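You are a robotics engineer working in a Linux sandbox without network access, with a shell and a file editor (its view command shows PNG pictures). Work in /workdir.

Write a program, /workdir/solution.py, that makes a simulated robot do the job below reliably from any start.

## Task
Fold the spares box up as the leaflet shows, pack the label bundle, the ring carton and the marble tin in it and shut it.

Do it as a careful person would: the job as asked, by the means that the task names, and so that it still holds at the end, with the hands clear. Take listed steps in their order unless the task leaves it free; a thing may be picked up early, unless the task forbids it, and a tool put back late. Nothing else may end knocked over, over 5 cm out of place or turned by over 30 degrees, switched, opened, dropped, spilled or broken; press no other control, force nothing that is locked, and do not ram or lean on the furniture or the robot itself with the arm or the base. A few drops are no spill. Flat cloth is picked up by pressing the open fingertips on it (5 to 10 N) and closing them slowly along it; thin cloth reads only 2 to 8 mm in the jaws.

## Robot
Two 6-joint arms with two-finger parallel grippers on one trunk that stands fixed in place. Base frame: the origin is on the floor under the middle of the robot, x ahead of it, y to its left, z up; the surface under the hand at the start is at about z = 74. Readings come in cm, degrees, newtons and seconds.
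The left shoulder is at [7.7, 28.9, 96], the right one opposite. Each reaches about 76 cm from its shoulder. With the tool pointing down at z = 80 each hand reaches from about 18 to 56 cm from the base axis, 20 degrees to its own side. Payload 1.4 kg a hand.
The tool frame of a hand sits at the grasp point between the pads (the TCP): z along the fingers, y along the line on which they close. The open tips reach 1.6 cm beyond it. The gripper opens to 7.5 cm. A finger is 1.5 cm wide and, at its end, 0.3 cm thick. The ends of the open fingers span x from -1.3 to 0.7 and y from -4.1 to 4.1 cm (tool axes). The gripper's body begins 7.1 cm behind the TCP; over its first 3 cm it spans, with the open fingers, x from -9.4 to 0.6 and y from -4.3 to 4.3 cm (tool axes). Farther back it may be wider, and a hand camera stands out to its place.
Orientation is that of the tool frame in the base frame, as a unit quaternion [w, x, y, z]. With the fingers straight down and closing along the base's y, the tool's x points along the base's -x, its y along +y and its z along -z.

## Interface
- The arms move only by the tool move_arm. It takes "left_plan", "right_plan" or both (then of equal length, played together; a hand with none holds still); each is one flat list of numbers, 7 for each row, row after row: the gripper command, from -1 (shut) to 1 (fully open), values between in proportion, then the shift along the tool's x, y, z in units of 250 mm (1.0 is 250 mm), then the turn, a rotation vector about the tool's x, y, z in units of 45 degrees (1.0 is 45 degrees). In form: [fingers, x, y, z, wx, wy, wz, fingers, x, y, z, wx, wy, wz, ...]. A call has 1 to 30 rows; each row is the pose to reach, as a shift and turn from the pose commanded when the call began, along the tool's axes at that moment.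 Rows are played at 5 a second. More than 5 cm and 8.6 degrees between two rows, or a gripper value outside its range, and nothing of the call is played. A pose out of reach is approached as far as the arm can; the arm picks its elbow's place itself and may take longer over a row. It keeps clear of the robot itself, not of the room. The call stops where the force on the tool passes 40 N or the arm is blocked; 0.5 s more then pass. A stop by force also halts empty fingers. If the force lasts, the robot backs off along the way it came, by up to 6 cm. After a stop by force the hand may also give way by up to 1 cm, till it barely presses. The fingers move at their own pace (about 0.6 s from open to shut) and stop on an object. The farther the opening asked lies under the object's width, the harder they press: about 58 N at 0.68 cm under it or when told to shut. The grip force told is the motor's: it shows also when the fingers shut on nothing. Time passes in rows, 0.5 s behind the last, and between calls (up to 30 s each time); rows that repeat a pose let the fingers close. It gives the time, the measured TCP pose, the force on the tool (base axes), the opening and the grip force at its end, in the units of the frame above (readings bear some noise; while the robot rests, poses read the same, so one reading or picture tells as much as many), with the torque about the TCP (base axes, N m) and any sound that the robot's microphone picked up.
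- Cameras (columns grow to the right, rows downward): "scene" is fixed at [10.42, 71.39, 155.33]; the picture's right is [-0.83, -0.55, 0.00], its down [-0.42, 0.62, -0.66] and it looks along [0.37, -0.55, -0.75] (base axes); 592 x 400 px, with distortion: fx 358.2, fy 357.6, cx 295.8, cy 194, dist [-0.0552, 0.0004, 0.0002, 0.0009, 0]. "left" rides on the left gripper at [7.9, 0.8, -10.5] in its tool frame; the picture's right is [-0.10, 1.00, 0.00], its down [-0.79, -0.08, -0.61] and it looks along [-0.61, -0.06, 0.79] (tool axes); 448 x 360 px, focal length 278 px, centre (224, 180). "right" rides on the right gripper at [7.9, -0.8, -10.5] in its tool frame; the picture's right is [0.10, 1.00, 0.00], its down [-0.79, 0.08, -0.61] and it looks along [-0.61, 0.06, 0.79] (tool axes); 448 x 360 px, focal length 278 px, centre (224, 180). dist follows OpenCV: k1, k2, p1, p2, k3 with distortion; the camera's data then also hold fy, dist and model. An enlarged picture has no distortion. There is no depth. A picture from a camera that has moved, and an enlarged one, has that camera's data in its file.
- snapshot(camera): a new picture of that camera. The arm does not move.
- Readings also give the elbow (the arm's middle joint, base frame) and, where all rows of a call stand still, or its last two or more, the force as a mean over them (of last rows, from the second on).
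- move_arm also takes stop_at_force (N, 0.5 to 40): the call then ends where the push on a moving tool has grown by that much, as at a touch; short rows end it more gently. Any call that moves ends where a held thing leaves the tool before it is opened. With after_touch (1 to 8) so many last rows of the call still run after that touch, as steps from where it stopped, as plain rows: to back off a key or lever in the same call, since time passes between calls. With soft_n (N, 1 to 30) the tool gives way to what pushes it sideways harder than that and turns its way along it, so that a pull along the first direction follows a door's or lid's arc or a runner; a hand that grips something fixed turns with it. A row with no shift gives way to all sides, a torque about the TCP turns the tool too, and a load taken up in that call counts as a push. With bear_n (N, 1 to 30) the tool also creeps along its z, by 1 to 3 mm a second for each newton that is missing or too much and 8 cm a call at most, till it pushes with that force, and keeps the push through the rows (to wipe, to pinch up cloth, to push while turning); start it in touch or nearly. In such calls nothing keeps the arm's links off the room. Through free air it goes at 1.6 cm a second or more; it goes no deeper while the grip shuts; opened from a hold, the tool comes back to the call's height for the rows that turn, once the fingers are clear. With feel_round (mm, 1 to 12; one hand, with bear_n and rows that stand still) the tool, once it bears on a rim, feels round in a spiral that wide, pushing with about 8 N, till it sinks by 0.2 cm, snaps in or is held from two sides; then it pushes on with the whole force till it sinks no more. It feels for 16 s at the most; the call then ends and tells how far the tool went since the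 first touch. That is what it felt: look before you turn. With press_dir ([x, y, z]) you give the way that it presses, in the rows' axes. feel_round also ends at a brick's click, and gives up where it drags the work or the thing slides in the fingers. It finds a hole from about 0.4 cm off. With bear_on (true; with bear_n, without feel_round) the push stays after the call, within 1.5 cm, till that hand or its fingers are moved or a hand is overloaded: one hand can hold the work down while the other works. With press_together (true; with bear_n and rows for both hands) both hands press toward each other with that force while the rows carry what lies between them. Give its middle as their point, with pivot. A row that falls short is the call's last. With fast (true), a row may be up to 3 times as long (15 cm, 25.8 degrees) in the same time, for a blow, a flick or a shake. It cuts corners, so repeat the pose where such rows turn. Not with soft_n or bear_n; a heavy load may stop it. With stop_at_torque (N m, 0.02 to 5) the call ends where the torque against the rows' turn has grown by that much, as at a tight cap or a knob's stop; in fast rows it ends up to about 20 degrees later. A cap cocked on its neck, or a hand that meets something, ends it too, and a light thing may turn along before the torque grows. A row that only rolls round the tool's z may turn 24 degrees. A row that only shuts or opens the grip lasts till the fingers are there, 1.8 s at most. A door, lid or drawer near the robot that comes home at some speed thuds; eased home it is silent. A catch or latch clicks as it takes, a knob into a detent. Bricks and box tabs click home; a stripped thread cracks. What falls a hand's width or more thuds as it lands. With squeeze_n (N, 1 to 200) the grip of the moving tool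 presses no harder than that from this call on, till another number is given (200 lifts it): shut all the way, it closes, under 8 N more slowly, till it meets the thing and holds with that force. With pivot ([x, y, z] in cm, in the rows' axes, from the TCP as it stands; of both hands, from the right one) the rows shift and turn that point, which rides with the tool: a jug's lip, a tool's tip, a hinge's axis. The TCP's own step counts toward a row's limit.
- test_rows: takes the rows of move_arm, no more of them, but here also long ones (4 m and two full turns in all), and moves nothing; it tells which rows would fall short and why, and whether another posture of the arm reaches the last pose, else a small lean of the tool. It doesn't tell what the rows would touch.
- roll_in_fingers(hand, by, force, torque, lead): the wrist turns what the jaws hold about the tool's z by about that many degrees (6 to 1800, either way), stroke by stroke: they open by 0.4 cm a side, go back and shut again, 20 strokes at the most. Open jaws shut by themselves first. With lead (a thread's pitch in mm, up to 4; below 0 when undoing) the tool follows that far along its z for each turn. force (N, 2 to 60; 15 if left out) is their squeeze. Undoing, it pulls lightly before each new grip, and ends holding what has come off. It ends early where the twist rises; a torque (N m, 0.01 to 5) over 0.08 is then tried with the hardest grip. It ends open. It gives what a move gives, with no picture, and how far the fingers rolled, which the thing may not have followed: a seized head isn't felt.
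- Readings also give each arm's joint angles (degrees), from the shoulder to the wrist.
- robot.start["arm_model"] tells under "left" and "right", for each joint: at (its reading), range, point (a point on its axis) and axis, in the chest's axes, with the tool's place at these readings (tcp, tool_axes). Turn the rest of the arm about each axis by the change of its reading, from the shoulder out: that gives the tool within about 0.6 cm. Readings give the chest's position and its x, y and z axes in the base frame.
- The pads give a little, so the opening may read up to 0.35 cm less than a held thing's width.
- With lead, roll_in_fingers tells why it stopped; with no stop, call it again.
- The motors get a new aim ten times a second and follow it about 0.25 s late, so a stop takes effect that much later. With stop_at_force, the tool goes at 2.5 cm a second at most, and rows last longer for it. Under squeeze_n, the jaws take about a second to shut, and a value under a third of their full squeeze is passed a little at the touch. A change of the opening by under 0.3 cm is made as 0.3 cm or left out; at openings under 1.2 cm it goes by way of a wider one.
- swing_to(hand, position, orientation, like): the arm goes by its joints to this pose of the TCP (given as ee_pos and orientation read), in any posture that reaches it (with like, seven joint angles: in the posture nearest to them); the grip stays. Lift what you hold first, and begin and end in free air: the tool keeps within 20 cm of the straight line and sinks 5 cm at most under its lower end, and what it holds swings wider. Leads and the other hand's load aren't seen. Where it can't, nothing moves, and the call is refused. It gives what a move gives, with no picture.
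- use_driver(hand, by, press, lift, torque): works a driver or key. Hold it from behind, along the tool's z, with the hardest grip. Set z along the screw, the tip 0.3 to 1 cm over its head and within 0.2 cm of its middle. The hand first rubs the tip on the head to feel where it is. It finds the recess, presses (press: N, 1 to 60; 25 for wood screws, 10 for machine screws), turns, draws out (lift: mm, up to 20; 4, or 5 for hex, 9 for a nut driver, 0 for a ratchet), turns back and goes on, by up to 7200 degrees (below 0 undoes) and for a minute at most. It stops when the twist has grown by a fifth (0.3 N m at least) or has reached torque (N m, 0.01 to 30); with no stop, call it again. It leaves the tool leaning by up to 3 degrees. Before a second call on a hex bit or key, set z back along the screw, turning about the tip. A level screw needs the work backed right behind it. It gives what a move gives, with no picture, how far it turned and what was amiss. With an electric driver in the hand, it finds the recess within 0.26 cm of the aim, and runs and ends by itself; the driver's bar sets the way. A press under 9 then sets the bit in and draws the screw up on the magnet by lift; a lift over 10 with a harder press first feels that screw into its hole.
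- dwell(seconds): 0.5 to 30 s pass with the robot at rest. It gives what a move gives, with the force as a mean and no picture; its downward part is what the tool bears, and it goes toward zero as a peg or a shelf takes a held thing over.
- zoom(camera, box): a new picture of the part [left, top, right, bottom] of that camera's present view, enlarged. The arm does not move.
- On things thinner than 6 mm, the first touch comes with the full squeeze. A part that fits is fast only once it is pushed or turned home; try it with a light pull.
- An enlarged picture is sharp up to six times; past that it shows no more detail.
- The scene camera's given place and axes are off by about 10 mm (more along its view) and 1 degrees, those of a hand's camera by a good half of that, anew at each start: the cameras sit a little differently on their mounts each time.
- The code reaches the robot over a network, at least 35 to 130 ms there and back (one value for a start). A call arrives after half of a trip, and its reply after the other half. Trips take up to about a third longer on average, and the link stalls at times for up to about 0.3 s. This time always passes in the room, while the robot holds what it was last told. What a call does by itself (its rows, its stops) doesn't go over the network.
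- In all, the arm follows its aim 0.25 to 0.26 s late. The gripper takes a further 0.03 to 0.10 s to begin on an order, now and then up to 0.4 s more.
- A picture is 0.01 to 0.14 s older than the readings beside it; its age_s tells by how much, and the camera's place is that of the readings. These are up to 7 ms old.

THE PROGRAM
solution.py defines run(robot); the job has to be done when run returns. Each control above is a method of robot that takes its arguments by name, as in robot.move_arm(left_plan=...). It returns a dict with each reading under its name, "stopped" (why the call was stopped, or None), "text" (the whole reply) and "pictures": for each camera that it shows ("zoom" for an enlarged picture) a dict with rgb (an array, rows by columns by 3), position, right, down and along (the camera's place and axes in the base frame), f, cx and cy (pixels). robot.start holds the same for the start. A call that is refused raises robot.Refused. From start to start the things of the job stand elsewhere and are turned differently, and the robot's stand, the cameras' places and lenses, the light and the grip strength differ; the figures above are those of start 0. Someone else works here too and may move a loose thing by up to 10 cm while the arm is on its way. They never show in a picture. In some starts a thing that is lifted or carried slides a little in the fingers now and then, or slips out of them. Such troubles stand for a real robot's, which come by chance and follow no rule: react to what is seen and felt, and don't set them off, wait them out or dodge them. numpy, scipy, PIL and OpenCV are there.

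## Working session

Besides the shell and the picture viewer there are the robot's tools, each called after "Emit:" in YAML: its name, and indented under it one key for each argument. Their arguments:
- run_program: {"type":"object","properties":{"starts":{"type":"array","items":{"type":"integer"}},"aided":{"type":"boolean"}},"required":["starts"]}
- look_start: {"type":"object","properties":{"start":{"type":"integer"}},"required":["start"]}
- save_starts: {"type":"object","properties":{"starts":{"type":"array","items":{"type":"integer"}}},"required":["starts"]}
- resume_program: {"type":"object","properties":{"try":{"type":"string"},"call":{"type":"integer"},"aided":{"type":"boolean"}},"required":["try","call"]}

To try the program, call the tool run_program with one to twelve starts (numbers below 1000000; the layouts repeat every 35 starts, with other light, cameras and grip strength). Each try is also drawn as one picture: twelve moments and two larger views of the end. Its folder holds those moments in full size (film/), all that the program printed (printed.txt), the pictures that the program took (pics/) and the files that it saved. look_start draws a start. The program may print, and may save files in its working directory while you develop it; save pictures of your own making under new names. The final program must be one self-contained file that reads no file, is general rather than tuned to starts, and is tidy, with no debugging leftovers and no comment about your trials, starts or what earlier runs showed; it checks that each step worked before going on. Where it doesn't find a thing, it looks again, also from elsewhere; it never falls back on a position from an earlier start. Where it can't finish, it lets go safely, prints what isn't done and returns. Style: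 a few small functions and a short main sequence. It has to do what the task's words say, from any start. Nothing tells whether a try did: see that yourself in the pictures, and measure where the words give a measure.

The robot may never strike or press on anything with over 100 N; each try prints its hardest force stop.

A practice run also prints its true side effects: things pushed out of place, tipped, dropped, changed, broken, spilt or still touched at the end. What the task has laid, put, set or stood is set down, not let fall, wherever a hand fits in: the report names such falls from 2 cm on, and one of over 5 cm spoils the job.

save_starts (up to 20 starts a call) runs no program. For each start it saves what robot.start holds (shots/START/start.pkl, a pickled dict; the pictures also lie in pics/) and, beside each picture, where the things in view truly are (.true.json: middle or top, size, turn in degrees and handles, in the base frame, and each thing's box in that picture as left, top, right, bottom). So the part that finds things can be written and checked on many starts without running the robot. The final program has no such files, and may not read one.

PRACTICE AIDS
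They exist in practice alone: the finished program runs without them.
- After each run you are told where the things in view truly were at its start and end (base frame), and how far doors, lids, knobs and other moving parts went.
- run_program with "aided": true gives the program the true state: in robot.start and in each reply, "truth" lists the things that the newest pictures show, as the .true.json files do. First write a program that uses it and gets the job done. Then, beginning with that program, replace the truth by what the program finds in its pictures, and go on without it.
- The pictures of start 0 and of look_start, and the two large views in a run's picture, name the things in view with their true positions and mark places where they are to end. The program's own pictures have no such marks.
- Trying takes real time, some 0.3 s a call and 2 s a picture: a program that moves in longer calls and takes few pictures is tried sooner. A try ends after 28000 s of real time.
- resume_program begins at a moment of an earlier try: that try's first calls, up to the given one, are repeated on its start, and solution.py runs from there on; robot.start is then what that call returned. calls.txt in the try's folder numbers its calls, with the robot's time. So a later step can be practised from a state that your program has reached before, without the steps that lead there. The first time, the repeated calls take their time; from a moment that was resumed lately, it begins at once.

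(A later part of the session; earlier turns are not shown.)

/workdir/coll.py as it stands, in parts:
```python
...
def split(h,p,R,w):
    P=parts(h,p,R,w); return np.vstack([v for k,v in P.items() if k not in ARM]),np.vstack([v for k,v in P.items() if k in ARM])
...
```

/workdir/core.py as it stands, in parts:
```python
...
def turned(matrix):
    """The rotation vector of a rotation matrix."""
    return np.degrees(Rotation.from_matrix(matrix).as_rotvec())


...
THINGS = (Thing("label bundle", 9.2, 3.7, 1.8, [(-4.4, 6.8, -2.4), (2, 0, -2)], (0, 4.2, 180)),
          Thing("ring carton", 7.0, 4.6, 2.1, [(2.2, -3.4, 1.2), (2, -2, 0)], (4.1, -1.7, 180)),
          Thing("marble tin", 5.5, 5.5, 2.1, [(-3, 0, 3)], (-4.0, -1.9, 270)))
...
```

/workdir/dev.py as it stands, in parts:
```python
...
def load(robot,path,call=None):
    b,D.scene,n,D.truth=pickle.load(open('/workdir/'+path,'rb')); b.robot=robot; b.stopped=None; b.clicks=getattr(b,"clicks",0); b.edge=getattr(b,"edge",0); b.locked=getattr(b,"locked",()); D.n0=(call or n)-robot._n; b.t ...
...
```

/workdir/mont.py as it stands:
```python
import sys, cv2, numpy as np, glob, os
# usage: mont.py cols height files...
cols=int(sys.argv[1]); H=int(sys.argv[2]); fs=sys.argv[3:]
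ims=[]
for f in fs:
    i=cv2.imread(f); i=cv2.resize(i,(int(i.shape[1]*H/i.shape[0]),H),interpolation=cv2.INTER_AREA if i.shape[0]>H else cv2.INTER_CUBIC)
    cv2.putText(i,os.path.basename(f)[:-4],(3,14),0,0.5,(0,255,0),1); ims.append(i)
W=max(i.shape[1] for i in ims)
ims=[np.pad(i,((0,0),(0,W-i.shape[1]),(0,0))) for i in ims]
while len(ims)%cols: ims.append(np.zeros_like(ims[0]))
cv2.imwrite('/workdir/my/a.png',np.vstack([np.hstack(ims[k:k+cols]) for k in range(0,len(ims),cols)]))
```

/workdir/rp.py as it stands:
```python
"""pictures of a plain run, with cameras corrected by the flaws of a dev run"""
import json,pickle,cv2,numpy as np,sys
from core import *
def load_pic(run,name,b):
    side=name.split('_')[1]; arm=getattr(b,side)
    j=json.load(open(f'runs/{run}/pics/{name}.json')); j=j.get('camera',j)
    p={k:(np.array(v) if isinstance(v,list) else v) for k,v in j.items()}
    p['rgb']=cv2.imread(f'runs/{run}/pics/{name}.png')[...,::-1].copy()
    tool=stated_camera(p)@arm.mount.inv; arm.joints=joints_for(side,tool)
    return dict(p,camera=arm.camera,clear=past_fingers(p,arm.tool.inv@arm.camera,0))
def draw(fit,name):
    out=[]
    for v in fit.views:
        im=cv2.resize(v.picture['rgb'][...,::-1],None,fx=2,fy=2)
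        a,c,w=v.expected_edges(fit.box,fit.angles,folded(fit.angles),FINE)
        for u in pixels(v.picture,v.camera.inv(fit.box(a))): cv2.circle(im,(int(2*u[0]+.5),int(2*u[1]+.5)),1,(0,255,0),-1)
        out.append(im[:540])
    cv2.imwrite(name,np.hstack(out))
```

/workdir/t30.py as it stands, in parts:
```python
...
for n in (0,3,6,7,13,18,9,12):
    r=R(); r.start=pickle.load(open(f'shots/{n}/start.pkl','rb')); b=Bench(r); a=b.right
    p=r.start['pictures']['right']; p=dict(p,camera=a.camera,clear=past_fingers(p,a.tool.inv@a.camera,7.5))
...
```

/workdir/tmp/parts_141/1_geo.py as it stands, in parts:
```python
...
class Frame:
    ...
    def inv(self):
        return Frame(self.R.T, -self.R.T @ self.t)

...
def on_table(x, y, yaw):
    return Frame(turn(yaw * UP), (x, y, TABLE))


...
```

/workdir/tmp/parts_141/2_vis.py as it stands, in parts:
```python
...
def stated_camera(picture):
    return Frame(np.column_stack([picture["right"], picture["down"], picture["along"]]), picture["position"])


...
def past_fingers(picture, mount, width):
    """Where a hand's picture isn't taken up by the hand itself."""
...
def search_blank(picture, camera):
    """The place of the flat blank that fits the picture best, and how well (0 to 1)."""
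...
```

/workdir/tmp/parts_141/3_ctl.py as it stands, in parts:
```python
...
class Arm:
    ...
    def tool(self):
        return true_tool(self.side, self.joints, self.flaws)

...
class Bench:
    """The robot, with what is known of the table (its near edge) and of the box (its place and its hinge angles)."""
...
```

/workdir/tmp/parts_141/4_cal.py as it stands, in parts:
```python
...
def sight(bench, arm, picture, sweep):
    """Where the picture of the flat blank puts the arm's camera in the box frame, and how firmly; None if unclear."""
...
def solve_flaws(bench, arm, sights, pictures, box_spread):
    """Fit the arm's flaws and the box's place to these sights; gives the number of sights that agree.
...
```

View /workdir/my/a.png

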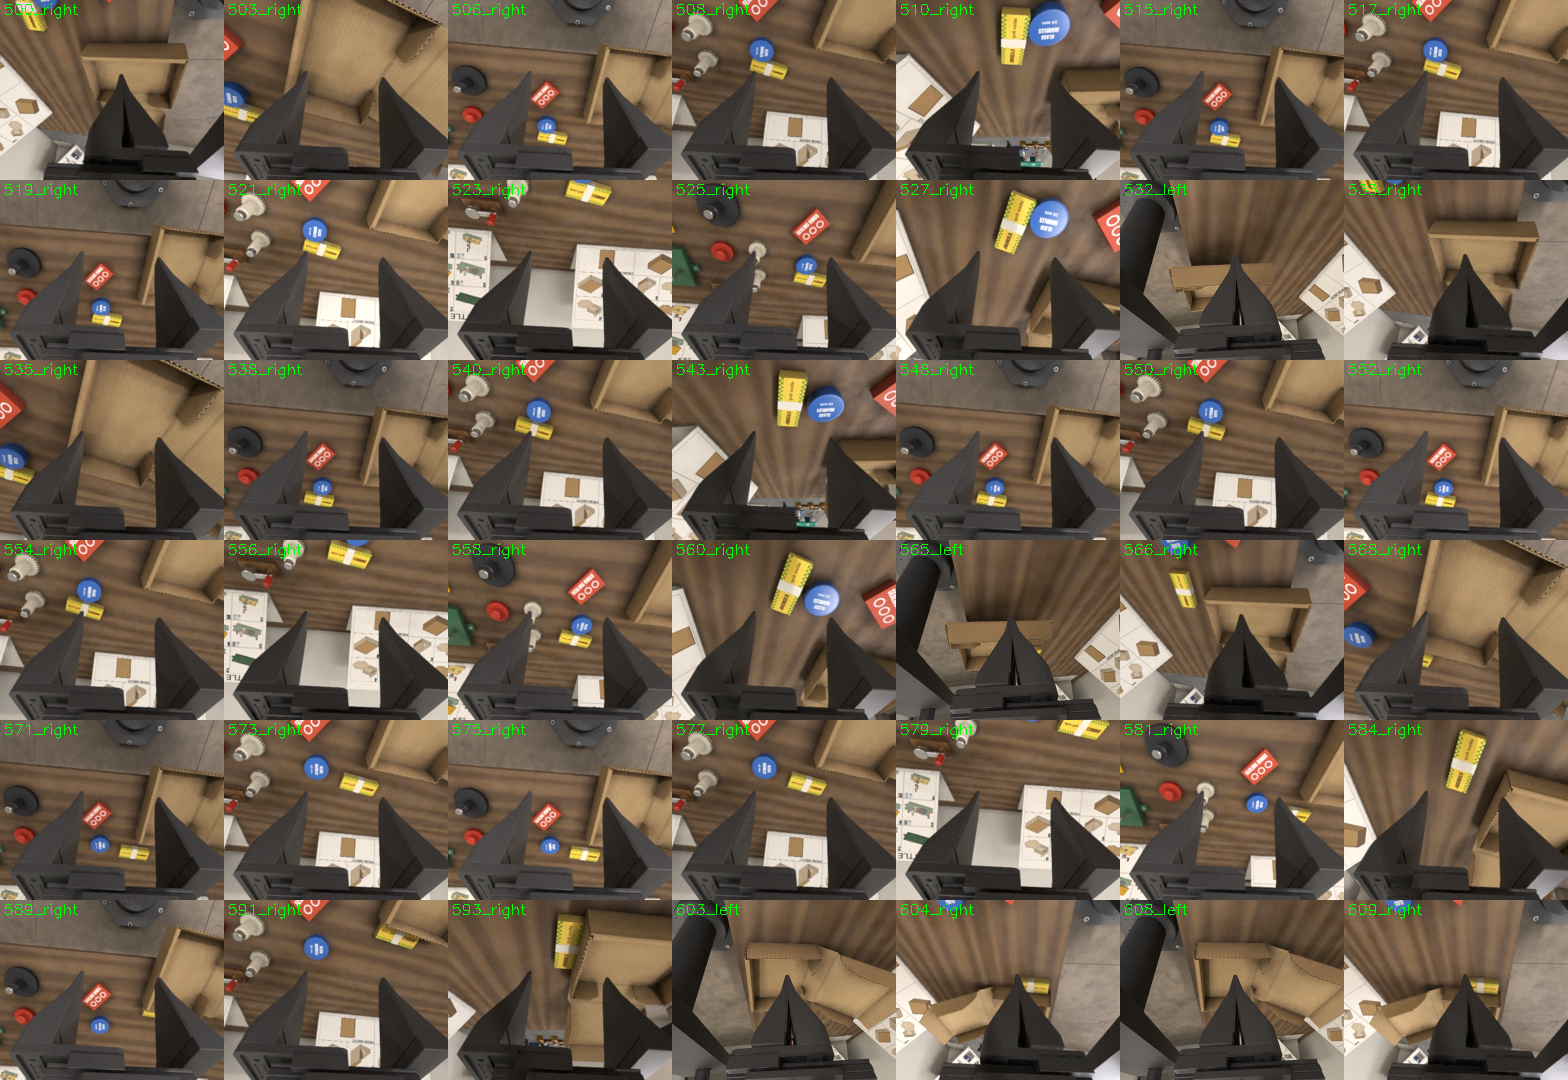

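```bash
cd /workdir; ls runs/141_start46/pics/*.png | xargs -n1 basename | head -110 | sed 's/.png//;s/_right/r/;s/_left/l/' | tr '\n' ' '; python3 mont.py 8 160 $(ls runs/141_start46/pics/*_right.png | sed -n 10,57p)
```

```text
000l 000r 000_scene 002l 006r 009r 011r 013r 016r 018r 020r 023r 027r 029r 031r 033r 036r 038r 040r 042r 045r 047r 049r 052r 054r 056r 060r 063r 065r 067r 070r 072r 074r 084r 087r 089r 091r 093r 095r 098r 100r 102r 105r 107r 109r 113r 115r 117r 119r 122r 124r 126r 129r 134l 141l 149l 156l 159l 161l 163l 166l 168l 170l 173l 175l 178r 181r 183r 185r 187r 189r 192r 194r 197l 198r 220l 221r 228l 229r 254l 255r 267l 268r 280l 281r 291l 292r 302l 303r 322l 323r 342l 343r 361l 362r 381l 382r 400l 401r 419l 420r 
```

View /workdir/my/a.png

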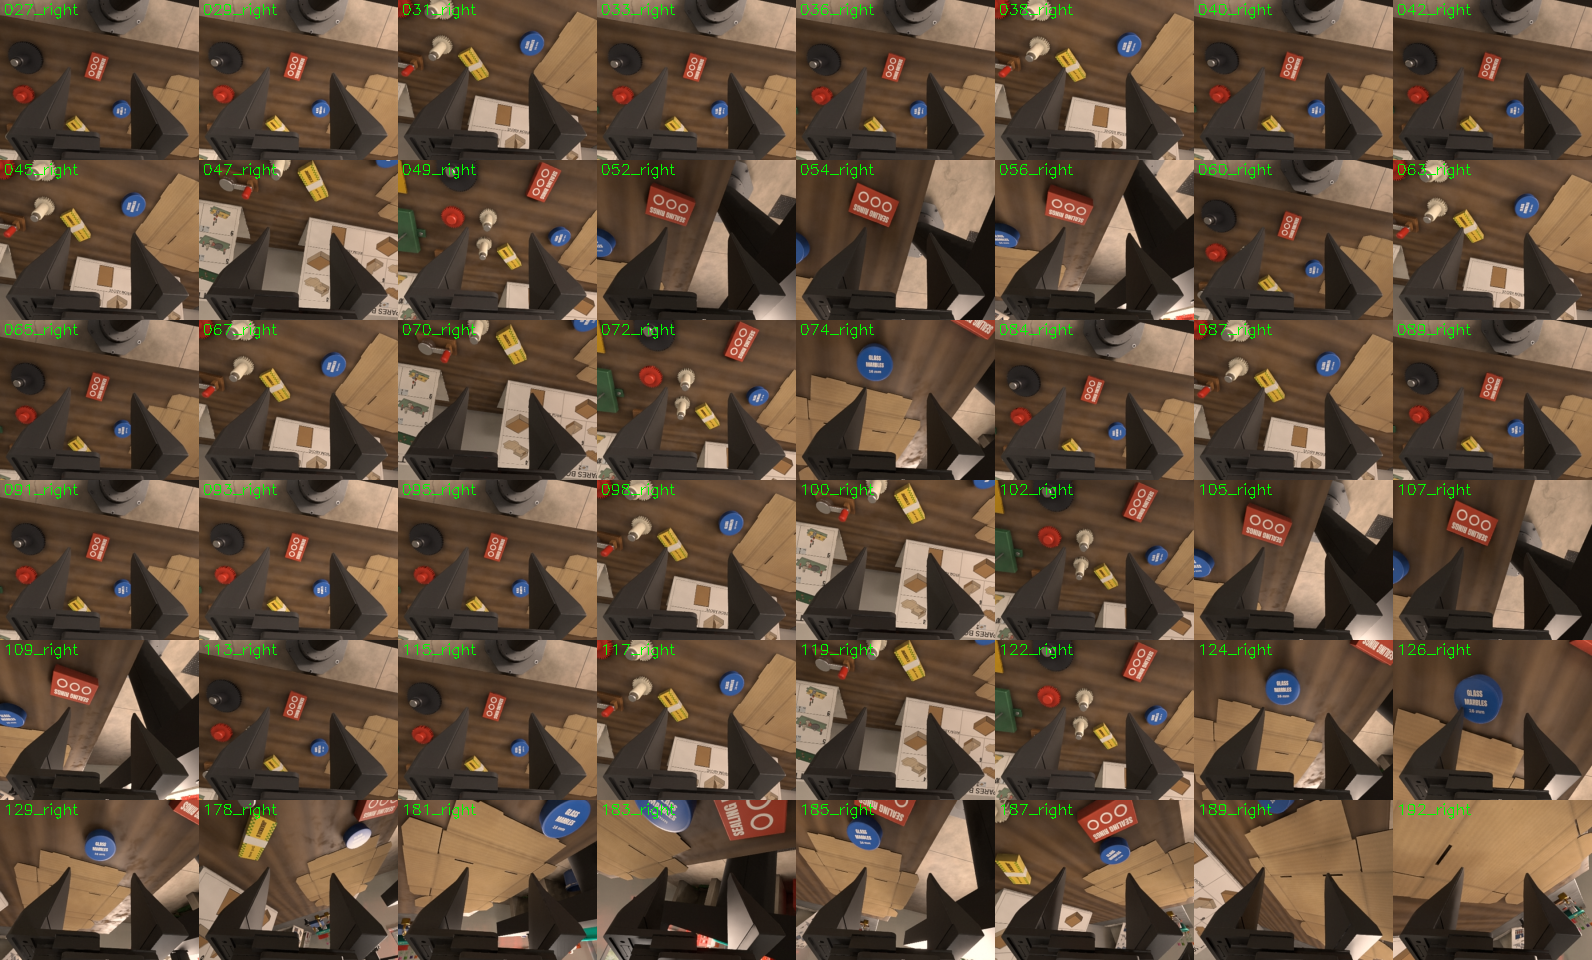

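```bash
cd /workdir; cat parts/2_vis.py | sed -n 1,264p
```

```text
# ---------------------------------------------------------------- the box's shape

CARD = 0.27
Panel = namedtuple("Panel", "parent hinge axis corners")


def both(corners):
    """Complete the corners of a panel that is symmetric about the box's middle line."""
    return corners + [(-x, y) for x, y in reversed(corners)]


def box_panels():
    """The blank's panels in flat box coordinates, each after its parent; -1 is the near side."""
    panels = {
        "floor": Panel(None, (0, 0), (1, 0), both([(10.15, -7.9), (10.15, 7.9)])),
        "front": Panel("floor", (0, -7.9), (-1, 0), both([(10.2, -13.23), (10.2, -7.9)])),
        "top": Panel("front", (0, -13.23), (-1, 0), both([(9.95, -13.92), (9.95, -13.23)])),
        "inner": Panel("top", (0, -13.92), (-1, 0), both(
            [(3.9, -19.1), (4.1, -19.4), (7.1, -19.4), (7.3, -19.1), (9.7, -19.1), (9.93, -13.92)])),
        "back": Panel("floor", (0, 7.9), (1, 0), both([(10.1, 7.9), (10.1, 13.19)])),
        "lid": Panel("back", (0, 13.19), (1, 0), both([(9.7, 13.19), (9.7, 27.92)])),
        "flap": Panel("lid", (0, 27.92), (1, 0), both([(9.3, 27.92), (8.3, 32.35)])),
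    }
    ear = [(10.4, 7.57), (15.3, 7.57), (15.3, 11.5), (14.3, 13.45), (10.4, 13.45)]
    wing = [(9.7, 13.7), (11.3, 14.6), (12.8, 16.3), (14.15, 18.6), (14.15, 25.4), (9.7, 27.2)]
    for s in (-1, 1):
        side = [(10.15, -7.57), (15.45, -7.57), (15.45, 7.57), (10.15, 7.57)]
        panels["side", s] = Panel("floor", (s * 10.15, 0), (0, -s), [(s * x, y) for x, y in side][::s])
        panels["wing", s] = Panel("lid", (s * 9.7, 0), (0, -s), [(s * x, y) for x, y in wing][::s])
        for e in (-1, 1):
            panels["ear", s, e] = Panel(("side", s), (0, e * 7.57), (e, 0), [(s * x, e * y) for x, y in ear][::s * e])
    return panels


PANELS = box_panels()


def folded(angles):
    """For each panel, the frame that takes its flat coordinates to where these hinge angles put it."""
    frames = {None: Frame()}
    turns = turn([angles.get(name, 0) * np.array([*panel.axis, 0.0]) for name, panel in PANELS.items()])
    for (name, panel), R in zip(PANELS.items(), turns):
        pivot = np.array([*panel.hinge, CARD / 2])
        frames[name] = frames[panel.parent] @ Frame(R, pivot - R @ pivot)
    return np.array([frames[name].R for name in PANELS]), np.array([frames[name].t for name in PANELS])


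def bounds(corners):
    """The eight lines (outward normal, offset) that bound a panel, taken as convex."""
    hull = cv2.convexHull(np.float32(corners))[:, 0]
    sides = np.roll(hull, -1, axis=0) - hull
    outward = np.c_[sides[:, 1], -sides[:, 0]] / np.linalg.norm(sides, axis=1)[:, None]
    return np.resize(np.c_[outward, (hull * outward).sum(1)], (8, 3)).T


BOUNDS = np.array([bounds(panel.corners) for panel in PANELS.values()])


def within(points, margin=0.0):
    """For each panel, which flat points lie in it when it is grown by a margin."""
    return (points[..., :2] @ BOUNDS[:, :2] - BOUNDS[:, 2:]).max(-1) < margin


def panel_edges(step=0.5):
    """Points along the slots, cut edges and creases: their panel, the panel beyond (-1 for none), flat place and outward normal."""
    found = [(0, s * x, -7.2, CARD, 0, 1, 0) for s in (-1, 1) for x in np.arange(4.1, 7.4, step)]
    for number, panel in enumerate(PANELS.values()):
        corners = np.array(panel.corners)
        for a, b in zip(corners, np.roll(corners, -1, axis=0)):
            length = np.linalg.norm(b - a)
            count, normal = round(length / step), np.array([b[1] - a[1], a[0] - b[0]]) / length
            found += [(number, *(a + (b - a) * (k + 0.5) / count), CARD / 2, *normal, 0) for k in range(count if length > 0.5 else 0)]
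    owners, points, normals = np.array(found)[:, 0].astype(int), np.array(found)[:, 1:4], np.array(found)[:, 4:]
    beyond = within(points + 0.05 * normals) & (np.arange(len(PANELS))[:, None] != owners)
    beyond = np.where(beyond.any(0), beyond.argmax(0), -1)
    return [part[beyond < owners] for part in (owners, beyond, points, normals)]


EDGE_PANEL, EDGE_BEYOND, EDGE_POINT, EDGE_NORMAL = panel_edges()


def place_points(frames, owners, points):
    return np.einsum("nij,nj->ni", frames[0][owners], points) + frames[1][owners]


def from_panels(frames, point):
    """A point of the box frame in each panel's flat coordinates."""
    return np.einsum("pji,pj->pi", frames[0], point - frames[1])


def card_depth(frames, eye, points, margin=0.0):
    """Where rays from the eye through points first meet the card: 1 is at the point, infinity nowhere."""
    start, rays = from_panels(frames, eye)[:, None], (points - eye) @ frames[0]
    share = (CARD / 2 - start[..., 2]) / np.where(abs(rays[..., 2]) < 1e-6, 1e-6, rays[..., 2])
    return np.where((share > 0) & within(start + share[..., None] * rays, margin), share, np.inf).min(0)


# ---------------------------------------------------------------- pictures

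def stated_camera(picture):
    return Frame(np.column_stack([picture["right"], picture["down"], picture["along"]]), picture["position"])


def pixels(picture, points):
    """Where points, given in the camera's frame, show in its picture."""
    x, y = (points[..., k] / np.maximum(points[..., 2], 0.1) for k in (0, 1))
    if "dist" in picture:
        k1, k2, p1, p2, k3 = picture["dist"]
        r = np.minimum(x * x + y * y, 2)
        gain = 1 + r * (k1 + r * (k2 + r * k3))
        x, y = x * gain + 2 * p1 * x * y + p2 * (r + 2 * x * x), y * gain + p1 * (r + 2 * y * y) + 2 * p2 * x * y
    return np.stack([picture["f"] * x + picture["cx"], picture.get("fy", picture["f"]) * y + picture["cy"]], -1)


def sample(image, at, border=cv2.BORDER_CONSTANT):
    at = at.astype(np.float32)
    return cv2.remap(image, at[..., 0], at[..., 1], cv2.INTER_LINEAR, borderMode=border)


def blurred(image, blur):
    return cv2.GaussianBlur(np.float32(image), (0, 0), blur)


def brightness(picture):
    """The picture's log brightness, less its greyness, so that the card stands out from whatever lies behind it."""
    rgb = blurred(picture["rgb"], 0.8)
    return np.log(np.maximum(rgb[..., 0] + 0.5 * rgb[..., 1] - 0.8 * rgb[..., 2], 0) + 8)


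def brown_parts(picture):
    """Where the picture is brown, as card and table are, and not grey, as the robot is."""
    rgb = blurred(picture["rgb"], 0.8) + 4
    return cv2.erode(np.float32((rgb[..., 0] - rgb[..., 2]) / (rgb[..., 0] + rgb[..., 2]) > 0.13), np.ones((3, 3)))


FINGER_HULL = np.array([(x, y, z) for x, z, thick in ((0.7, 1.7, 0.5), (-1.3, 1.7, 0.5), (0.7, -5.5, 2.5), (-9.6, -5.5, 2.5))
                        for y in (0, thick)])


def past_fingers(picture, mount, width):
    """Where a hand's picture isn't taken up by the hand itself."""
    clear = np.ones(picture["rgb"].shape[:2], np.float32)
    clear[int(0.75 * len(clear)):] = 0
    for s in (-1, 1):
        corners = pixels(picture, mount.inv((FINGER_HULL + (0, width / 2, 0)) * (1, s, 1)))
        cv2.fillConvexPoly(clear, cv2.convexHull(np.int32(corners)), 0)
    return cv2.erode(clear, np.ones((11, 11)))


def slopes(light, usable, blur, floor):
    """The direction in which the brightness grows, weakened where it hardly changes."""
    slope = np.dstack(np.gradient(blurred(light, blur)))
    return (slope * (usable / (np.linalg.norm(slope, axis=-1) + floor))[..., None]).astype(np.float32)


def rim(frames, eye):
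    """The cut edges that the eye sees against the table: their panels, flat points and flat outward normals."""
    eyes = from_panels(frames, eye)[EDGE_PANEL] - EDGE_POINT
    facing = np.sign(eyes[:, 2]) * np.where((eyes * EDGE_NORMAL).sum(1) > 0, -1, 1)
    points = EDGE_POINT + np.outer(facing, UP) * CARD / 2
    free = np.isinf(card_depth(frames, eye, place_points(frames, EDGE_PANEL, EDGE_POINT + 0.45 * EDGE_NORMAL)))
    return EDGE_PANEL[free], points[free], EDGE_NORMAL[free]


def search_blank(picture, camera):
    """The place of the flat blank that fits the picture best, and how well (0 to 1)."""
    scale, half = 1.5, 57
    x, y = np.meshgrid(np.arange(-10, 100, 1 / scale), np.arange(-45, 75, 1 / scale), indexing="ij")
    at = pixels(picture, camera.inv(np.dstack([x, y, np.full_like(x, TABLE)])))
    slope = slopes(sample(brightness(picture), at, cv2.BORDER_REPLICATE), sample(brown_parts(picture), at), 0.8, 0.06)
    _, points, normals = rim(folded({}), 100 * UP)
    found = []
    for yaw in range(-180, 180, 3):
        stencil, R = np.zeros((2 * half + 1, 2 * half + 1, 2), np.float32), turn(yaw * UP)
        cells = np.round(points @ R.T * scale).astype(int) + half
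        np.add.at(stencil, (cells[:, 0], cells[:, 1]), -(normals @ R.T)[:, :2])
        score = sum(cv2.filter2D(slope[..., k], -1, stencil[..., k], borderType=cv2.BORDER_CONSTANT) for k in (0, 1))
        found.append((score.max() / len(points), x.flat[score.argmax()], y.flat[score.argmax()], yaw))
    score, *place = max(found)
    return on_table(*place), score


def nudged(frame, change):
    return Frame(turn(change[3:6]) @ frame.R, frame.t + change[:3])


def in_picture(picture, camera, frames, edges):
    """Pixels of edge points and the outward normals there."""
    owners, points, normals = edges
    at, on, out = (pixels(picture, camera.inv(place_points(frames, owners, points + 0.1 * shift)))
                   for shift in (0, np.cross(UP, normals), normals))
    across = (on - at)[:, ::-1] * (1, -1)
    across /= np.linalg.norm(across, axis=1, keepdims=True) + 1e-9
    return at, across * np.sign(((out - at) * across).sum(1))[:, None]


def edge_offsets(light, clear, at, across, reach):
    """How far along each normal the picture falls from bright to dark, and where it clearly does."""
    steps = np.arange(-reach - 2, reach + 2.1, 0.5)
    lines = at[:, None] + steps[:, None] * across[:, None]
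    values, usable, steps = sample(light, lines), sample(clear, lines) > 0.9, steps[2:-2]
    fall = np.where(usable[:, :-4] & usable[:, 4:], values[:, :-4] - values[:, 4:], 0)
    best = (fall * (1 - 0.5 * (steps / (reach + 1)) ** 2))[:, 1:-1].argmax(1) + 1
    a, b, c = (fall[np.arange(len(best)), best + k] for k in (-1, 0, 1))
    return steps[best] + 0.25 * np.clip((a - c) / np.minimum(a - 2 * b + c, -1e-6), -2, 2), (b > 0.07) & (a > 0) & (c > 0)


def aim_camera(picture, camera, sweep=10):
    """Turn a roughly known camera (box frame) till the flat blank's outline lies on the picture's edges."""
    slope = slopes(brightness(picture), picture["clear"], 3, 0.02)[..., ::-1].copy()
    frames = folded({})
    edges = [part[::2] for part in rim(frames, camera.t)]
    swings = [(i, j) for i in range(-sweep, sweep + 1) for j in range(-sweep, sweep + 1)]
    found = []
    for twist in range(-8, 9, 2):
        R = camera.R @ turn([(i, j, twist) for i, j in swings])
        across = in_picture(picture, Frame(camera.R @ turn(twist * UP), camera.t), frames, edges)[1]
        score = -(sample(slope, pixels(picture, (edges[1] - camera.t) @ R)) * across).sum((1, 2))
        found.append((score.max(), R[score.argmax()]))
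    return Frame(max(found, key=lambda item: item[0])[1], camera.t)


def fit_edges(picture, model, spread, reaches):
    """Fit the numbers that model turns into (camera in the box frame, panel frames) to the picture's edges.

    They are expected near zero, within spread. Gives them, their information matrix and the matched points' panels.
    """
    light, x, prior = brightness(picture), np.zeros(len(spread)), np.diag(1.0 / np.square(spread))
    for reach in reaches:
        camera, frames = model(x)
        edges = rim(frames, camera.t)
        at, across = in_picture(picture, camera, frames, edges)
        offset, clear = edge_offsets(light, picture["clear"], at, across, reach)
        owners, points, target, across = edges[0][clear], edges[1][clear], ((at * across).sum(1) + offset)[clear], across[clear]

        def miss(x):
            camera, frames = model(x)
            return (pixels(picture, camera.inv(place_points(frames, owners, points))) * across).sum(1) - target

        error = miss(x)
        slope = np.array([(miss(x + 0.01 * step) - error) / 0.01 for step in np.eye(len(x))]).T
        change = np.zeros(len(x))
        for _ in range(5):
            weight = 0.25 / (1 + ((error + slope @ change) / (reach / 3)) ** 2) ** 2
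            information = (slope.T * weight) @ slope
            change = -np.linalg.solve(information + prior, (slope.T * weight) @ error + prior @ x)
        x = x + change
    return x, information, owners[abs(miss(x)) < 1.5]


def fingertip_pixels(pictures):
    """Where the two open fingertips show: they stay grey while the brown ground behind them changes."""
    rgb = np.array([picture["rgb"] for picture in pictures], np.float32)
    tint = blurred(np.percentile(rgb[..., 0] - rgb[..., 2], 70, axis=0), 0.7)
    tips = []
    for columns in (slice(85, 205), slice(240, 360)):
        part = tint[95:215, columns]
        grey = part < (np.median(part[:15]) + np.percentile(part, 3)) / 2.4
        labels = cv2.connectedComponents(grey.astype(np.uint8))[1]
        rows, cols = np.nonzero(labels == np.bincount(labels[-1][labels[-1] > 0]).argmax())
        tips.append((cols[rows < rows.min() + 5].mean() + columns.start, rows.min() + 95))
    return np.array(tips)
```

```bash
cd /workdir; python3 mont.py 5 240 runs/141_start46/pics/002_left.png $(ls runs/141_start46/pics/*_right.png | sed -n 2,9p); cat runs/141_start46/pics/006_right.json | head -c 600; ls shots | tr '\n' ' '
```

```text
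{"position": [46.85, -28.06, 96.33], "right": [-0.9337, 0.2951, 0.2027], "down": [0.3176, 0.4216, 0.8493], "along": [0.1651, 0.8574, -0.4874], "f": 278.4, "cx": 224.0, "cy": 180.0, "age_s": 0.021}0 1 10 11 12 13 14 15 16 17 18 19 2 20 21 22 23 24 25 26 27 28 29 3 4 5 6 7 8 9 
```

View /workdir/my/a.png

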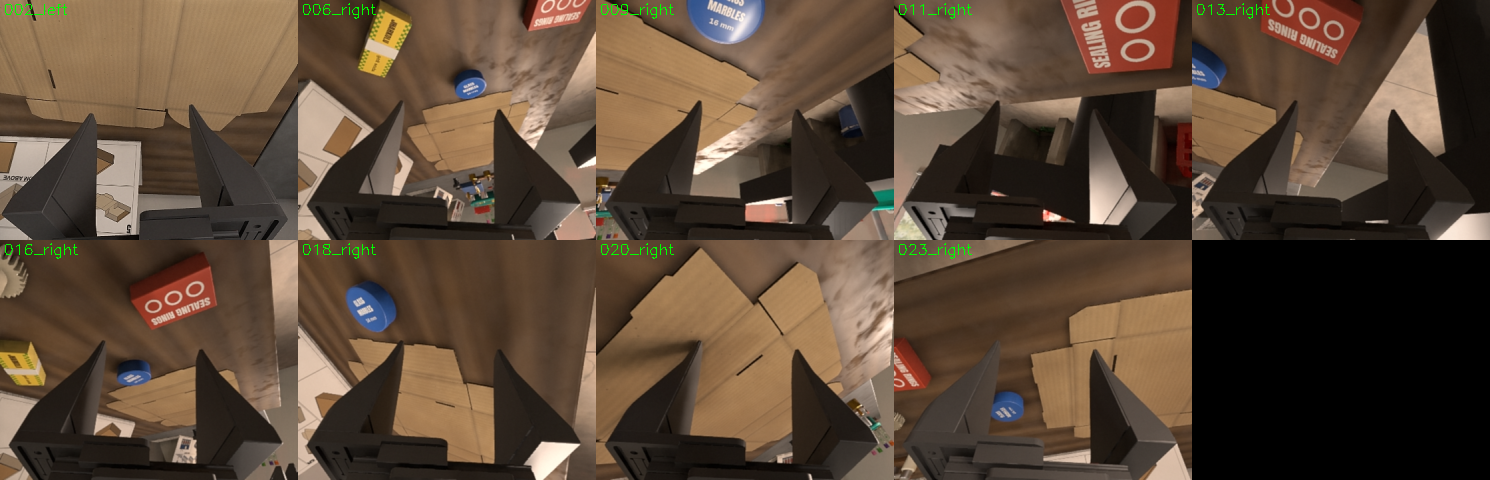

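Emit:
save_starts:
  starts: [46,44,49]

```text
shots/46: start.pkl, pics/000_scene.true.json, pics/000_right.true.json, pics/000_left.true.json
shots/44: start.pkl, pics/000_scene.true.json, pics/000_right.true.json, pics/000_left.true.json
shots/49: start.pkl, pics/000_scene.true.json, pics/000_right.true.json, pics/000_left.true.json
```

```bash
cd /workdir; cat > t84.py <<'X'
from rp import *
import types,glob,os,core
np.set_printoptions(precision=1,suppress=True,linewidth=200)
run=sys.argv[1]; n=run.split('start')[1]
st=pickle.load(open(f'shots/{n}/start.pkl','rb'))
b=Bench(types.SimpleNamespace(start=st))
def pic(name):
    p=load_pic(run,name,b); arm=getattr(b,name.split('_')[1]); p['clear']=past_fingers(p,arm.tool.inv@arm.camera,7.5); return p
g=sorted([search_blank(p,stated_camera(p)) for p in st['pictures'].values()],key=lambda g:-g[1]); b.box=g[0][0]; print([(x.t[:2],round(x.yaw),round(s,2)) for x,s in g])
names=[os.path.basename(f)[:-4] for f in sorted(glob.glob(f'runs/{run}/pics/*.png'))][3:]
p=pic(names[0]); s=sight(b,b.left,p,10); print(solve_flaws(b,b.left,[s],[p],2.5),b.box.t,b.box.yaw)
def gauge_(arm,names,spread):
    S,P=[],[]
    for nm in names:
        P.append(pic(nm)); s=sight(b,arm,P[-1],10 if len(S)<3 else 5)
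        if s:
            S.append(s); a=solve_flaws(b,arm,S,P,spread)
            print(nm,a,len(S),b.box.t[:2],round(b.box.yaw,1),arm.flaws)
        else: print(nm,None)
gauge_(b.right,names[1:9],2.5)
if len(sys.argv)>2:
    k=names.index(sys.argv[2]); b.box=on_table(*map(float,sys.argv[3:6])); gauge_(b.left,names[k:k+8],2.5); gauge_(b.right,names[k+8:k+16],0.01)
X
python3 t84.py 141_start46 156_left 38.3 14.6 1
```

```text
[(array([49.3, 22.3]), -6, np.float32(0.69)), (array([50. , 22.3]), -9, np.float32(0.44)), (array([48.7, -0.3]), -99, np.float32(0.22))]
1 [49.2 21.8 74. ] -7.726636446956334
006_right 1 1 [50.4 23.2] -8.4 [ 0.6 -0.7 -0.5 -0.4 -1.8 -1.4  0.1  0.1 -0.1  0.   0.1 -0.1 -0.5  0.2  0.  -0. ]
009_right 1 2 [47.7 15.5] -9.5 [-0.2 -2.8 -0.7  1.4 -2.  -1.1  8.1 -0.4 -0.6 -0.3  0.1  0.  -0.6  0.7  0.2 -0.1]
011_right 1 3 [47.2 16.3] -1.9 [-0.6  0.3 -0.3 -5.8 -4.1  0.3  6.6  0.8 -3.4 -0.9  0.  -0.1 -2.4  1.1  0.3  0.1]
013_right None
016_right None
018_right None
020_right None
023_right None
156_left 1 1 [38.  15.6] 0.8 [ 0.3 -0.1 -0.1 -0.3 -3.5 -0.1 -0.  -0.1 -0.   0.1 -0.   0.   0.2  0.8  0.  -0. ]
159_left 2 2 [38.1 15.9] 1.1 [ 0.2 -0.4  0.  -0.1 -3.1 -0.7 -0.  -0.   0.1  0.1 -0.1 -0.   0.2  0.8 -0.  -0. ]
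161_left 3 3 [37.7 16.7] 2.1 [ 0.1 -1.   0.9 -0.5 -3.  -1.9  0.7  0.4 -0.2 -0.1 -0.1 -0.1  0.5  0.9 -0.3 -0.1]
163_left 4 4 [37.7 16.8] 2.2 [ 0.2 -0.6  0.7 -0.2 -3.  -2.   0.7  0.4 -0.1 -0.1 -0.3 -0.1  0.5  0.8 -0.2 -0.3]
166_left 5 5 [37.8 16.8] 2.4 [ 0.2 -1.   1.7 -0.9 -3.1 -2.   0.7  0.5 -0.3 -0.1 -0.3 -0.1  0.8  0.8 -0.1 -0.1]
168_left 6 6 [37.9 16.9] 2.5 [ 0.2 -1.   1.6 -0.8 -3.1 -2.4  0.8  0.7 -0.1 -0.1 -0.3  0.1  0.7  0.8 -0.  -0.4]
170_left 7 7 [37.8 16.9] 2.4 [ 0.2 -0.8  1.1 -0.4 -3.  -2.3  0.8  0.7 -0.   0.  -0.4  0.2  0.5  0.8 -0.2 -0.5]
173_left 8 8 [37.9 16.8] 2.4 [ 0.2 -0.6  1.2 -0.6 -3.1 -2.1  0.8  0.7 -0.1 -0.1 -0.4  0.   0.6  0.8 -0.1 -0.6]
175_left None
178_right 1 1 [37.9 16.8] 2.4 [ 0.1 -0.8 -0.4 -0.1 -1.5 -3.4  1.3 -0.3 -0.5  0.   0.1 -0.1 -0.4  0.3  0.  -0. ]
181_right 2 2 [37.9 16.8] 2.4 [ 0.3 -0.6 -0.3 -0.3 -2.2 -3.5  0.6 -0.3 -0.4 -0.6 -0.1 -0.1 -0.4 -0.2  0.  -0. ]
183_right 3 3 [37.9 16.8] 2.4 [ 0.4 -0.9  1.2 -1.9 -2.7 -3.1  0.5 -0.3 -0.7 -1.4 -0.3 -0.1 -0.4 -0.1 -0.2 -0.4]
185_right 4 4 [37.9 16.8] 2.4 [-0.1 -0.3  1.2 -0.1 -2.2 -4.3  0.2 -0.3 -0.3 -0.2  0.  -0.1 -0.   0.  -0.1 -1.2]
187_right 5 5 [37.9 16.8] 2.4 [ 0.2  0.4  0.8  0.  -2.2 -3.8  0.8 -0.4 -0.6  0.1 -0.1 -0.4 -0.1  0.3  0.1 -1.4]
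189_right 6 6 [37.9 16.8] 2.4 [ 0.  -0.4  0.9  0.5 -1.8 -4.2  0.7 -0.3 -0.6  0.2  0.3 -0.4 -0.   0.4 -0.2 -0.9]
192_right 7 7 [37.9 16.8] 2.4 [-0.  -0.4  0.9  0.7 -1.9 -4.6  0.7 -0.3 -0.6  0.4  0.  -0.3  0.   0.5 -0.2 -0.7]
```

```bash
cd /workdir; grep -h "survey.*front=[0-5]" runs/1[2-4]*/log.txt | sed 's/.*front=/f/' | cut -c1-40 | tr '\n' ';'; echo; sed -n '/^249 survey/,/^269 survey/p' runs/140_start33/log.txt | cut -c1-150; ls runs/141_start49/pics/*.png | xargs -n1 basename | tail -14 | tr '\n' ' '; python3 mont.py 4 240 $(ls runs/141_start49/pics/*_right.png | tail -7) runs/141_start49/film/$(ls runs/141_start49/film | tail -1)
```

```text
f0(+5) s+=84(+0) e++=92(-8) e+-=86(+2) e;f49(+1);f1(-4) top=19(+16) inner=4(-7);f0(+5) inner=6(-4) top=28(-0);f50(+0) inner=35(-31) top=29(+25);f52(-1) inner=69(+9) top=31(-5);f52(-1) inner=71(+1) top=31(+1);f52(-1) inner=72(-8) top=31(+9);f52(-1) inner=72(-8) top=32(+10);f52(-2) inner=72(-8) top=31(+10);f0(+1) top=21(+12) inner=4(-10);f0(+0);f50(-0);f48(+2) top=52(+3) inner=11(-6) e-+=0(+9;f1(+15) top=51(-33) inner=5(+10);f1(+15) top=50(-31) inner=5(+10);f0(+16) top=51(-32) inner=4(+11);f0(+16) top=51(-32) inner=4(+11);f0(+16) top=51(-40) inner=4(+19);f0(+9) top=51(-22) inner=4(+10);f44(-4) top=17(+41) inner=38(-40);f52(+1) top=31(-9) inner=70(+9);f52(+1) top=32(-4) inner=71(+6);f20(-20) e-+=90(+0) top=31(+29) s+=82(-0;f39(-32) top=31(+59);f43(-2) top=31(+10) inner=2(-8);f25(-4) e-+=90(+1) top=52(+8) s+=82(+1) ;f26(+2) e++=91(-9);f21(-2) top=57(+2);f25(+3) top=52(-1);f25(+3) top=52(-2);f1(+1) top=-0(-1);f29(-2) top=45(+5);f24(-3) top=55(+6);f28(+0) top=50(+2);f26(+2) top=51(-1);f28(-2) top=51(+2);f24(-2) top=56(+6);f26(+2) top=52(-2);f25(+3) top=53(-1);f27(-4) top=50(+7);f52(-4) top=57(+13) inner=22(-9);f26(+2) top=51(-1);f27(+0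) top=49(+2);f25(+2);f28(+14) top=48(-26);f17(-3) top=60(+7);f17(-2) top=62(+4);f17(+3) top=62(-1);f24(+4) top=53(-3);f28(-1) top=48(+1);f30(-2) top=45(+2);f46(+3) top=50(-55) inner=0(+59);f25(+3);f23(+5) top=57(-2);f27(+1) top=51(+4);f28(-0) top=50(+3);f30(-2) top=44(+2);
249 survey m806 40.3,15.0,1.0 e+-=86(+0)
CK fold_ears 249
251 come_in l -3.1,1.9,-0.0 e-0.6,0.4,-0.3 F-1,5,21 w0.0 
252 come_in r -2.3,-15.4,7.7 e-0.3,-0.2,-0.3 F-4,-2,-2 w7.5 
253 meet_edge r -2.6,-17.2,0.0 e-0.6,-0.5,-0.5 F2,2,6 w7.5 
254 meet_edge r -2.1,-15.0,0.4 e-0.1,1.7,0.3 F-3,-4,3 w7.5 
255 meet_edge r -2.1,-14.6,0.2 e-0.1,0.4,0.4 F-3,-13,4 w7.5 
256 arch_rim r -1.9,-6.8,7.3 e0.1,6.9,2.9 F1,-1,-1 w7.5 wt=14 iw=-1
257 arch_rim r -2.2,-8.6,8.2 e-0.2,-0.0,0.2 F3,5,1 w7.5 
258 pinch_rim r -2.4,-17.0,1.9 e-0.4,-0.4,-0.4 F-1,-0,2 w7.5 
259 pinch_rim r -1.9,-10.5,4.3 e0.1,0.4,0.3 F-1,-6,1 w7.5 iw=10 wt=37 fw=14
260 pinch_rim r -1.9,-13.3,2.8 e0.1,1.0,0.3 F3,2,-0 w0.2 wt=34 fw=21
261 grip r -2.0,-13.3,2.8 e0.0,1.0,0.3 F4,3,0 w0.2 [40.1,15.2 1] 
262 crease_wa r -2.2,-12.4,1.7 e-0.2,-0.2,-0.8 F-2,-8,4 w0.2 wt=94 fw=9
wait 
264 crease_wa r -1.8,-9.7,6.0 e0.2,0.9,-1.0 F-0,-1,-7 w0.2 [40.2,15.2 1] iw=-2 wt=36 fw=64
265 crease_wa r -2.1,-12.8,5.4 e-0.1,-0.3,0.0 F2,2,-1 w7.5 [40.1,15.1 1] iw=1 wt=44 fw=30
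266 let_go l -2.9,13.7,10.8 e-0.2,0.1,-0.2 F3,2,-1 w0.0 r -2.2,-17.1,10.9 e-0.0,-0.1,-0.1 F3,3,0 w7.5 
269 survey m1056 40.3,15.0,1.0 front=30(-2) top=44(+2)
252_left.png 253_right.png 274_left.png 275_right.png 291_left.png 292_right.png 308_left.png 309_right.png 324_left.png 325_right.png 341_left.png 342_right.png 357_left.png 358_right.png 
```

View /workdir/my/a.png

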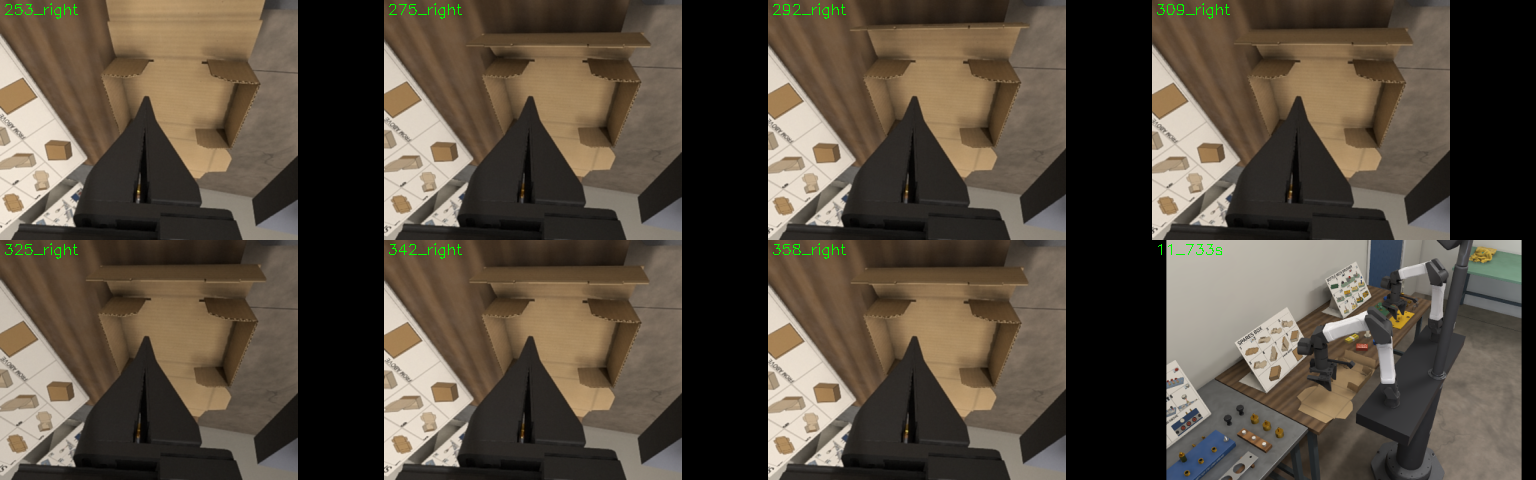

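```bash
cd /workdir; cat > t85.py <<'X'
import json,pickle,glob,re,types,numpy as np
from core import *
np.set_printoptions(precision=2,suppress=True,linewidth=200)
for n in (0,1,46):
    st=pickle.load(open(f'shots/{n}/start.pkl','rb')); b=Bench(types.SimpleNamespace(start=st)); print(n,b.right.mount.t,turned(b.right.mount.R))
L={}
for d in glob.glob('shots/*'):
    n=int(d[6:])%35
    for f in glob.glob(d+'/pics/*.true.json'):
        J=json.load(open(f)); J=J if isinstance(J,list) else J.get('things',J)
        for t in J: L.setdefault(n,{})[t['name']+('2' if t['name']=='spindle gear' and t['name'] in L.get(n,{}) and L[n][t['name']]['centre']!=t['centre'] else '')]=t
for f in glob.glob('runs/*/pics.pkl'):
    n=int(re.search(r'start(\d+)',f).group(1))%35
    if n>=30 and not all(t.name in L.get(n,{}) for t in THINGS) and 'ck_set_up.pkl' in ' '.join(glob.glob(f[:-8]+'*')):
        for p in pickle.load(open(f,'rb'))[:14][::-1]: L.setdefault(n,{}).update({k:v for k,v in p['truth'].items()})
pickle.dump(L,open('tmp/layouts.pkl','wb'))
for n in sorted(L):
    print(n,*[f"{k[:5]} {L[n][k]['centre'][0]:.0f},{L[n][k]['centre'][1]:.0f},{L[n][k]['yaw']:.0f}" if k in L[n] else '-' for k in ('spares box','label bundle','ring carton','marble tin','big gear')],sep=' | ')
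X
python3 t85.py
```

```text
0 [  7.94  -0.75 -10.46] [-30.54 -27.66  81.12]
1 [  7.92  -0.79 -10.48] [-30.57 -27.63  81.1 ]
46 [  7.9   -0.77 -10.46] [-30.61 -27.66  81.18]
0 | spare 42,13,29 | label 62,-26,152 | ring  44,-22,95 | marbl 30,-28,-134 | big g 34,-42,-90
1 | spare 32,5,32 | label 40,-20,73 | ring  62,-10,106 | marbl 32,-22,92 | -
2 | spare 47,8,19 | label 72,-14,-3 | ring  50,-20,115 | marbl 38,-17,-80 | big g 39,-36,-90
3 | spare 29,19,-3 | label 49,-14,178 | ring  44,-6,-85 | marbl 25,-12,-108 | -
4 | spare 45,16,9 | label 56,-8,-160 | ring  46,-17,-21 | marbl 37,-21,-89 | big g 39,-36,-90
5 | spare 41,19,-17 | label 54,-4,-26 | ring  49,-16,-152 | marbl 36,-12,-176 | big g 34,-32,-90
6 | spare 40,6,14 | label 55,-17,-139 | ring  44,-24,-12 | marbl 31,-28,-100 | -
7 | spare 36,14,-27 | label 48,-21,87 | ring  39,-21,90 | marbl 21,-24,-169 | big g 24,-42,-90
8 | spare 40,22,-17 | label 49,-8,107 | ring  60,-9,91 | marbl 33,-7,46 | big g 34,-32,-90
9 | spare 47,9,-41 | label 61,-11,-100 | ring  42,-16,142 | marbl 53,-16,-2 | big g 39,-36,-90
10 | spare 34,15,-10 | label 49,-8,27 | ring  54,4,-112 | marbl 22,-13,153 | -
11 | spare 49,22,-6 | label 56,-15,42 | ring  34,-13,-9 | marbl 46,-3,-171 | big g 34,-32,-90
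12 | spare 37,9,-16 | label 50,-15,-49 | ring  26,-30,70 | marbl 33,-20,25 | big g 29,-42,-90
13 | spare 39,4,2 | label 54,-30,-55 | ring  41,-26,0 | marbl 29,-21,-78 | big g 29,-46,-90
14 | spare 44,13,-3 | label 60,-15,75 | ring  45,-15,28 | marbl 40,-25,-162 | big g 39,-36,-90
15 | spare 40,5,16 | label 63,-20,-1 | ring  44,-22,45 | marbl 28,-21,-86 | -
16 | spare 43,19,27 | label 64,-14,160 | ring  46,-9,175 | marbl 30,-13,-66 | big g 34,-32,-90
17 | spare 38,15,-9 | label 38,-12,-142 | ring  28,-28,-120 | marbl 28,-11,-42 | -
18 | spare 41,17,-11 | label 52,-9,108 | ring  63,-6,-70 | marbl 32,-15,-10 | -
19 | spare 45,16,-4 | label 55,-19,-164 | ring  63,-9,-128 | marbl 43,-15,-51 | big g 34,-36,-90
20 | spare 46,6,5 | label 52,-21,-108 | ring  38,-18,-29 | marbl 24,-1,-141 | big g 29,-42,-90
21 | spare 30,19,26 | label 28,-17,-177 | ring  43,-12,-87 | marbl 27,-10,178 | big g 24,-32,-90
22 | spare 41,22,-6 | label 43,-9,55 | ring  55,-17,99 | marbl 30,-8,100 | big g 29,-32,-90
23 | spare 51,26,21 | label 69,-7,143 | ring  53,-3,-37 | marbl 41,-0,57 | big g 39,-26,-90
24 | spare 38,16,-23 | label 47,-15,62 | ring  36,-11,110 | marbl 22,-12,111 | big g 24,-32,-90
25 | spare 42,18,-13 | label 60,-1,-107 | ring  41,-11,-90 | - | big g 29,-32,-90
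26 | spare 45,8,5 | label 53,-18,-177 | ring  31,-22,-177 | marbl 40,-18,-21 | big g 34,-42,-90
27 | spare 46,12,2 | label 51,-21,-152 | ring  29,-26,146 | marbl 27,-8,40 | big g 29,-36,-90
28 | spare 37,15,-12 | label 25,-13,105 | ring  46,-18,-55 | marbl 36,-13,21 | -
29 | spare 50,13,32 | label 61,-25,137 | ring  39,-11,84 | marbl 48,-20,169 | big g 39,-42,-90
33 | spare 49,30,12 | label 44,3,169 | ring  60,-1,-7 | marbl 43,-11,-10 | big g 44,-32,-90
```

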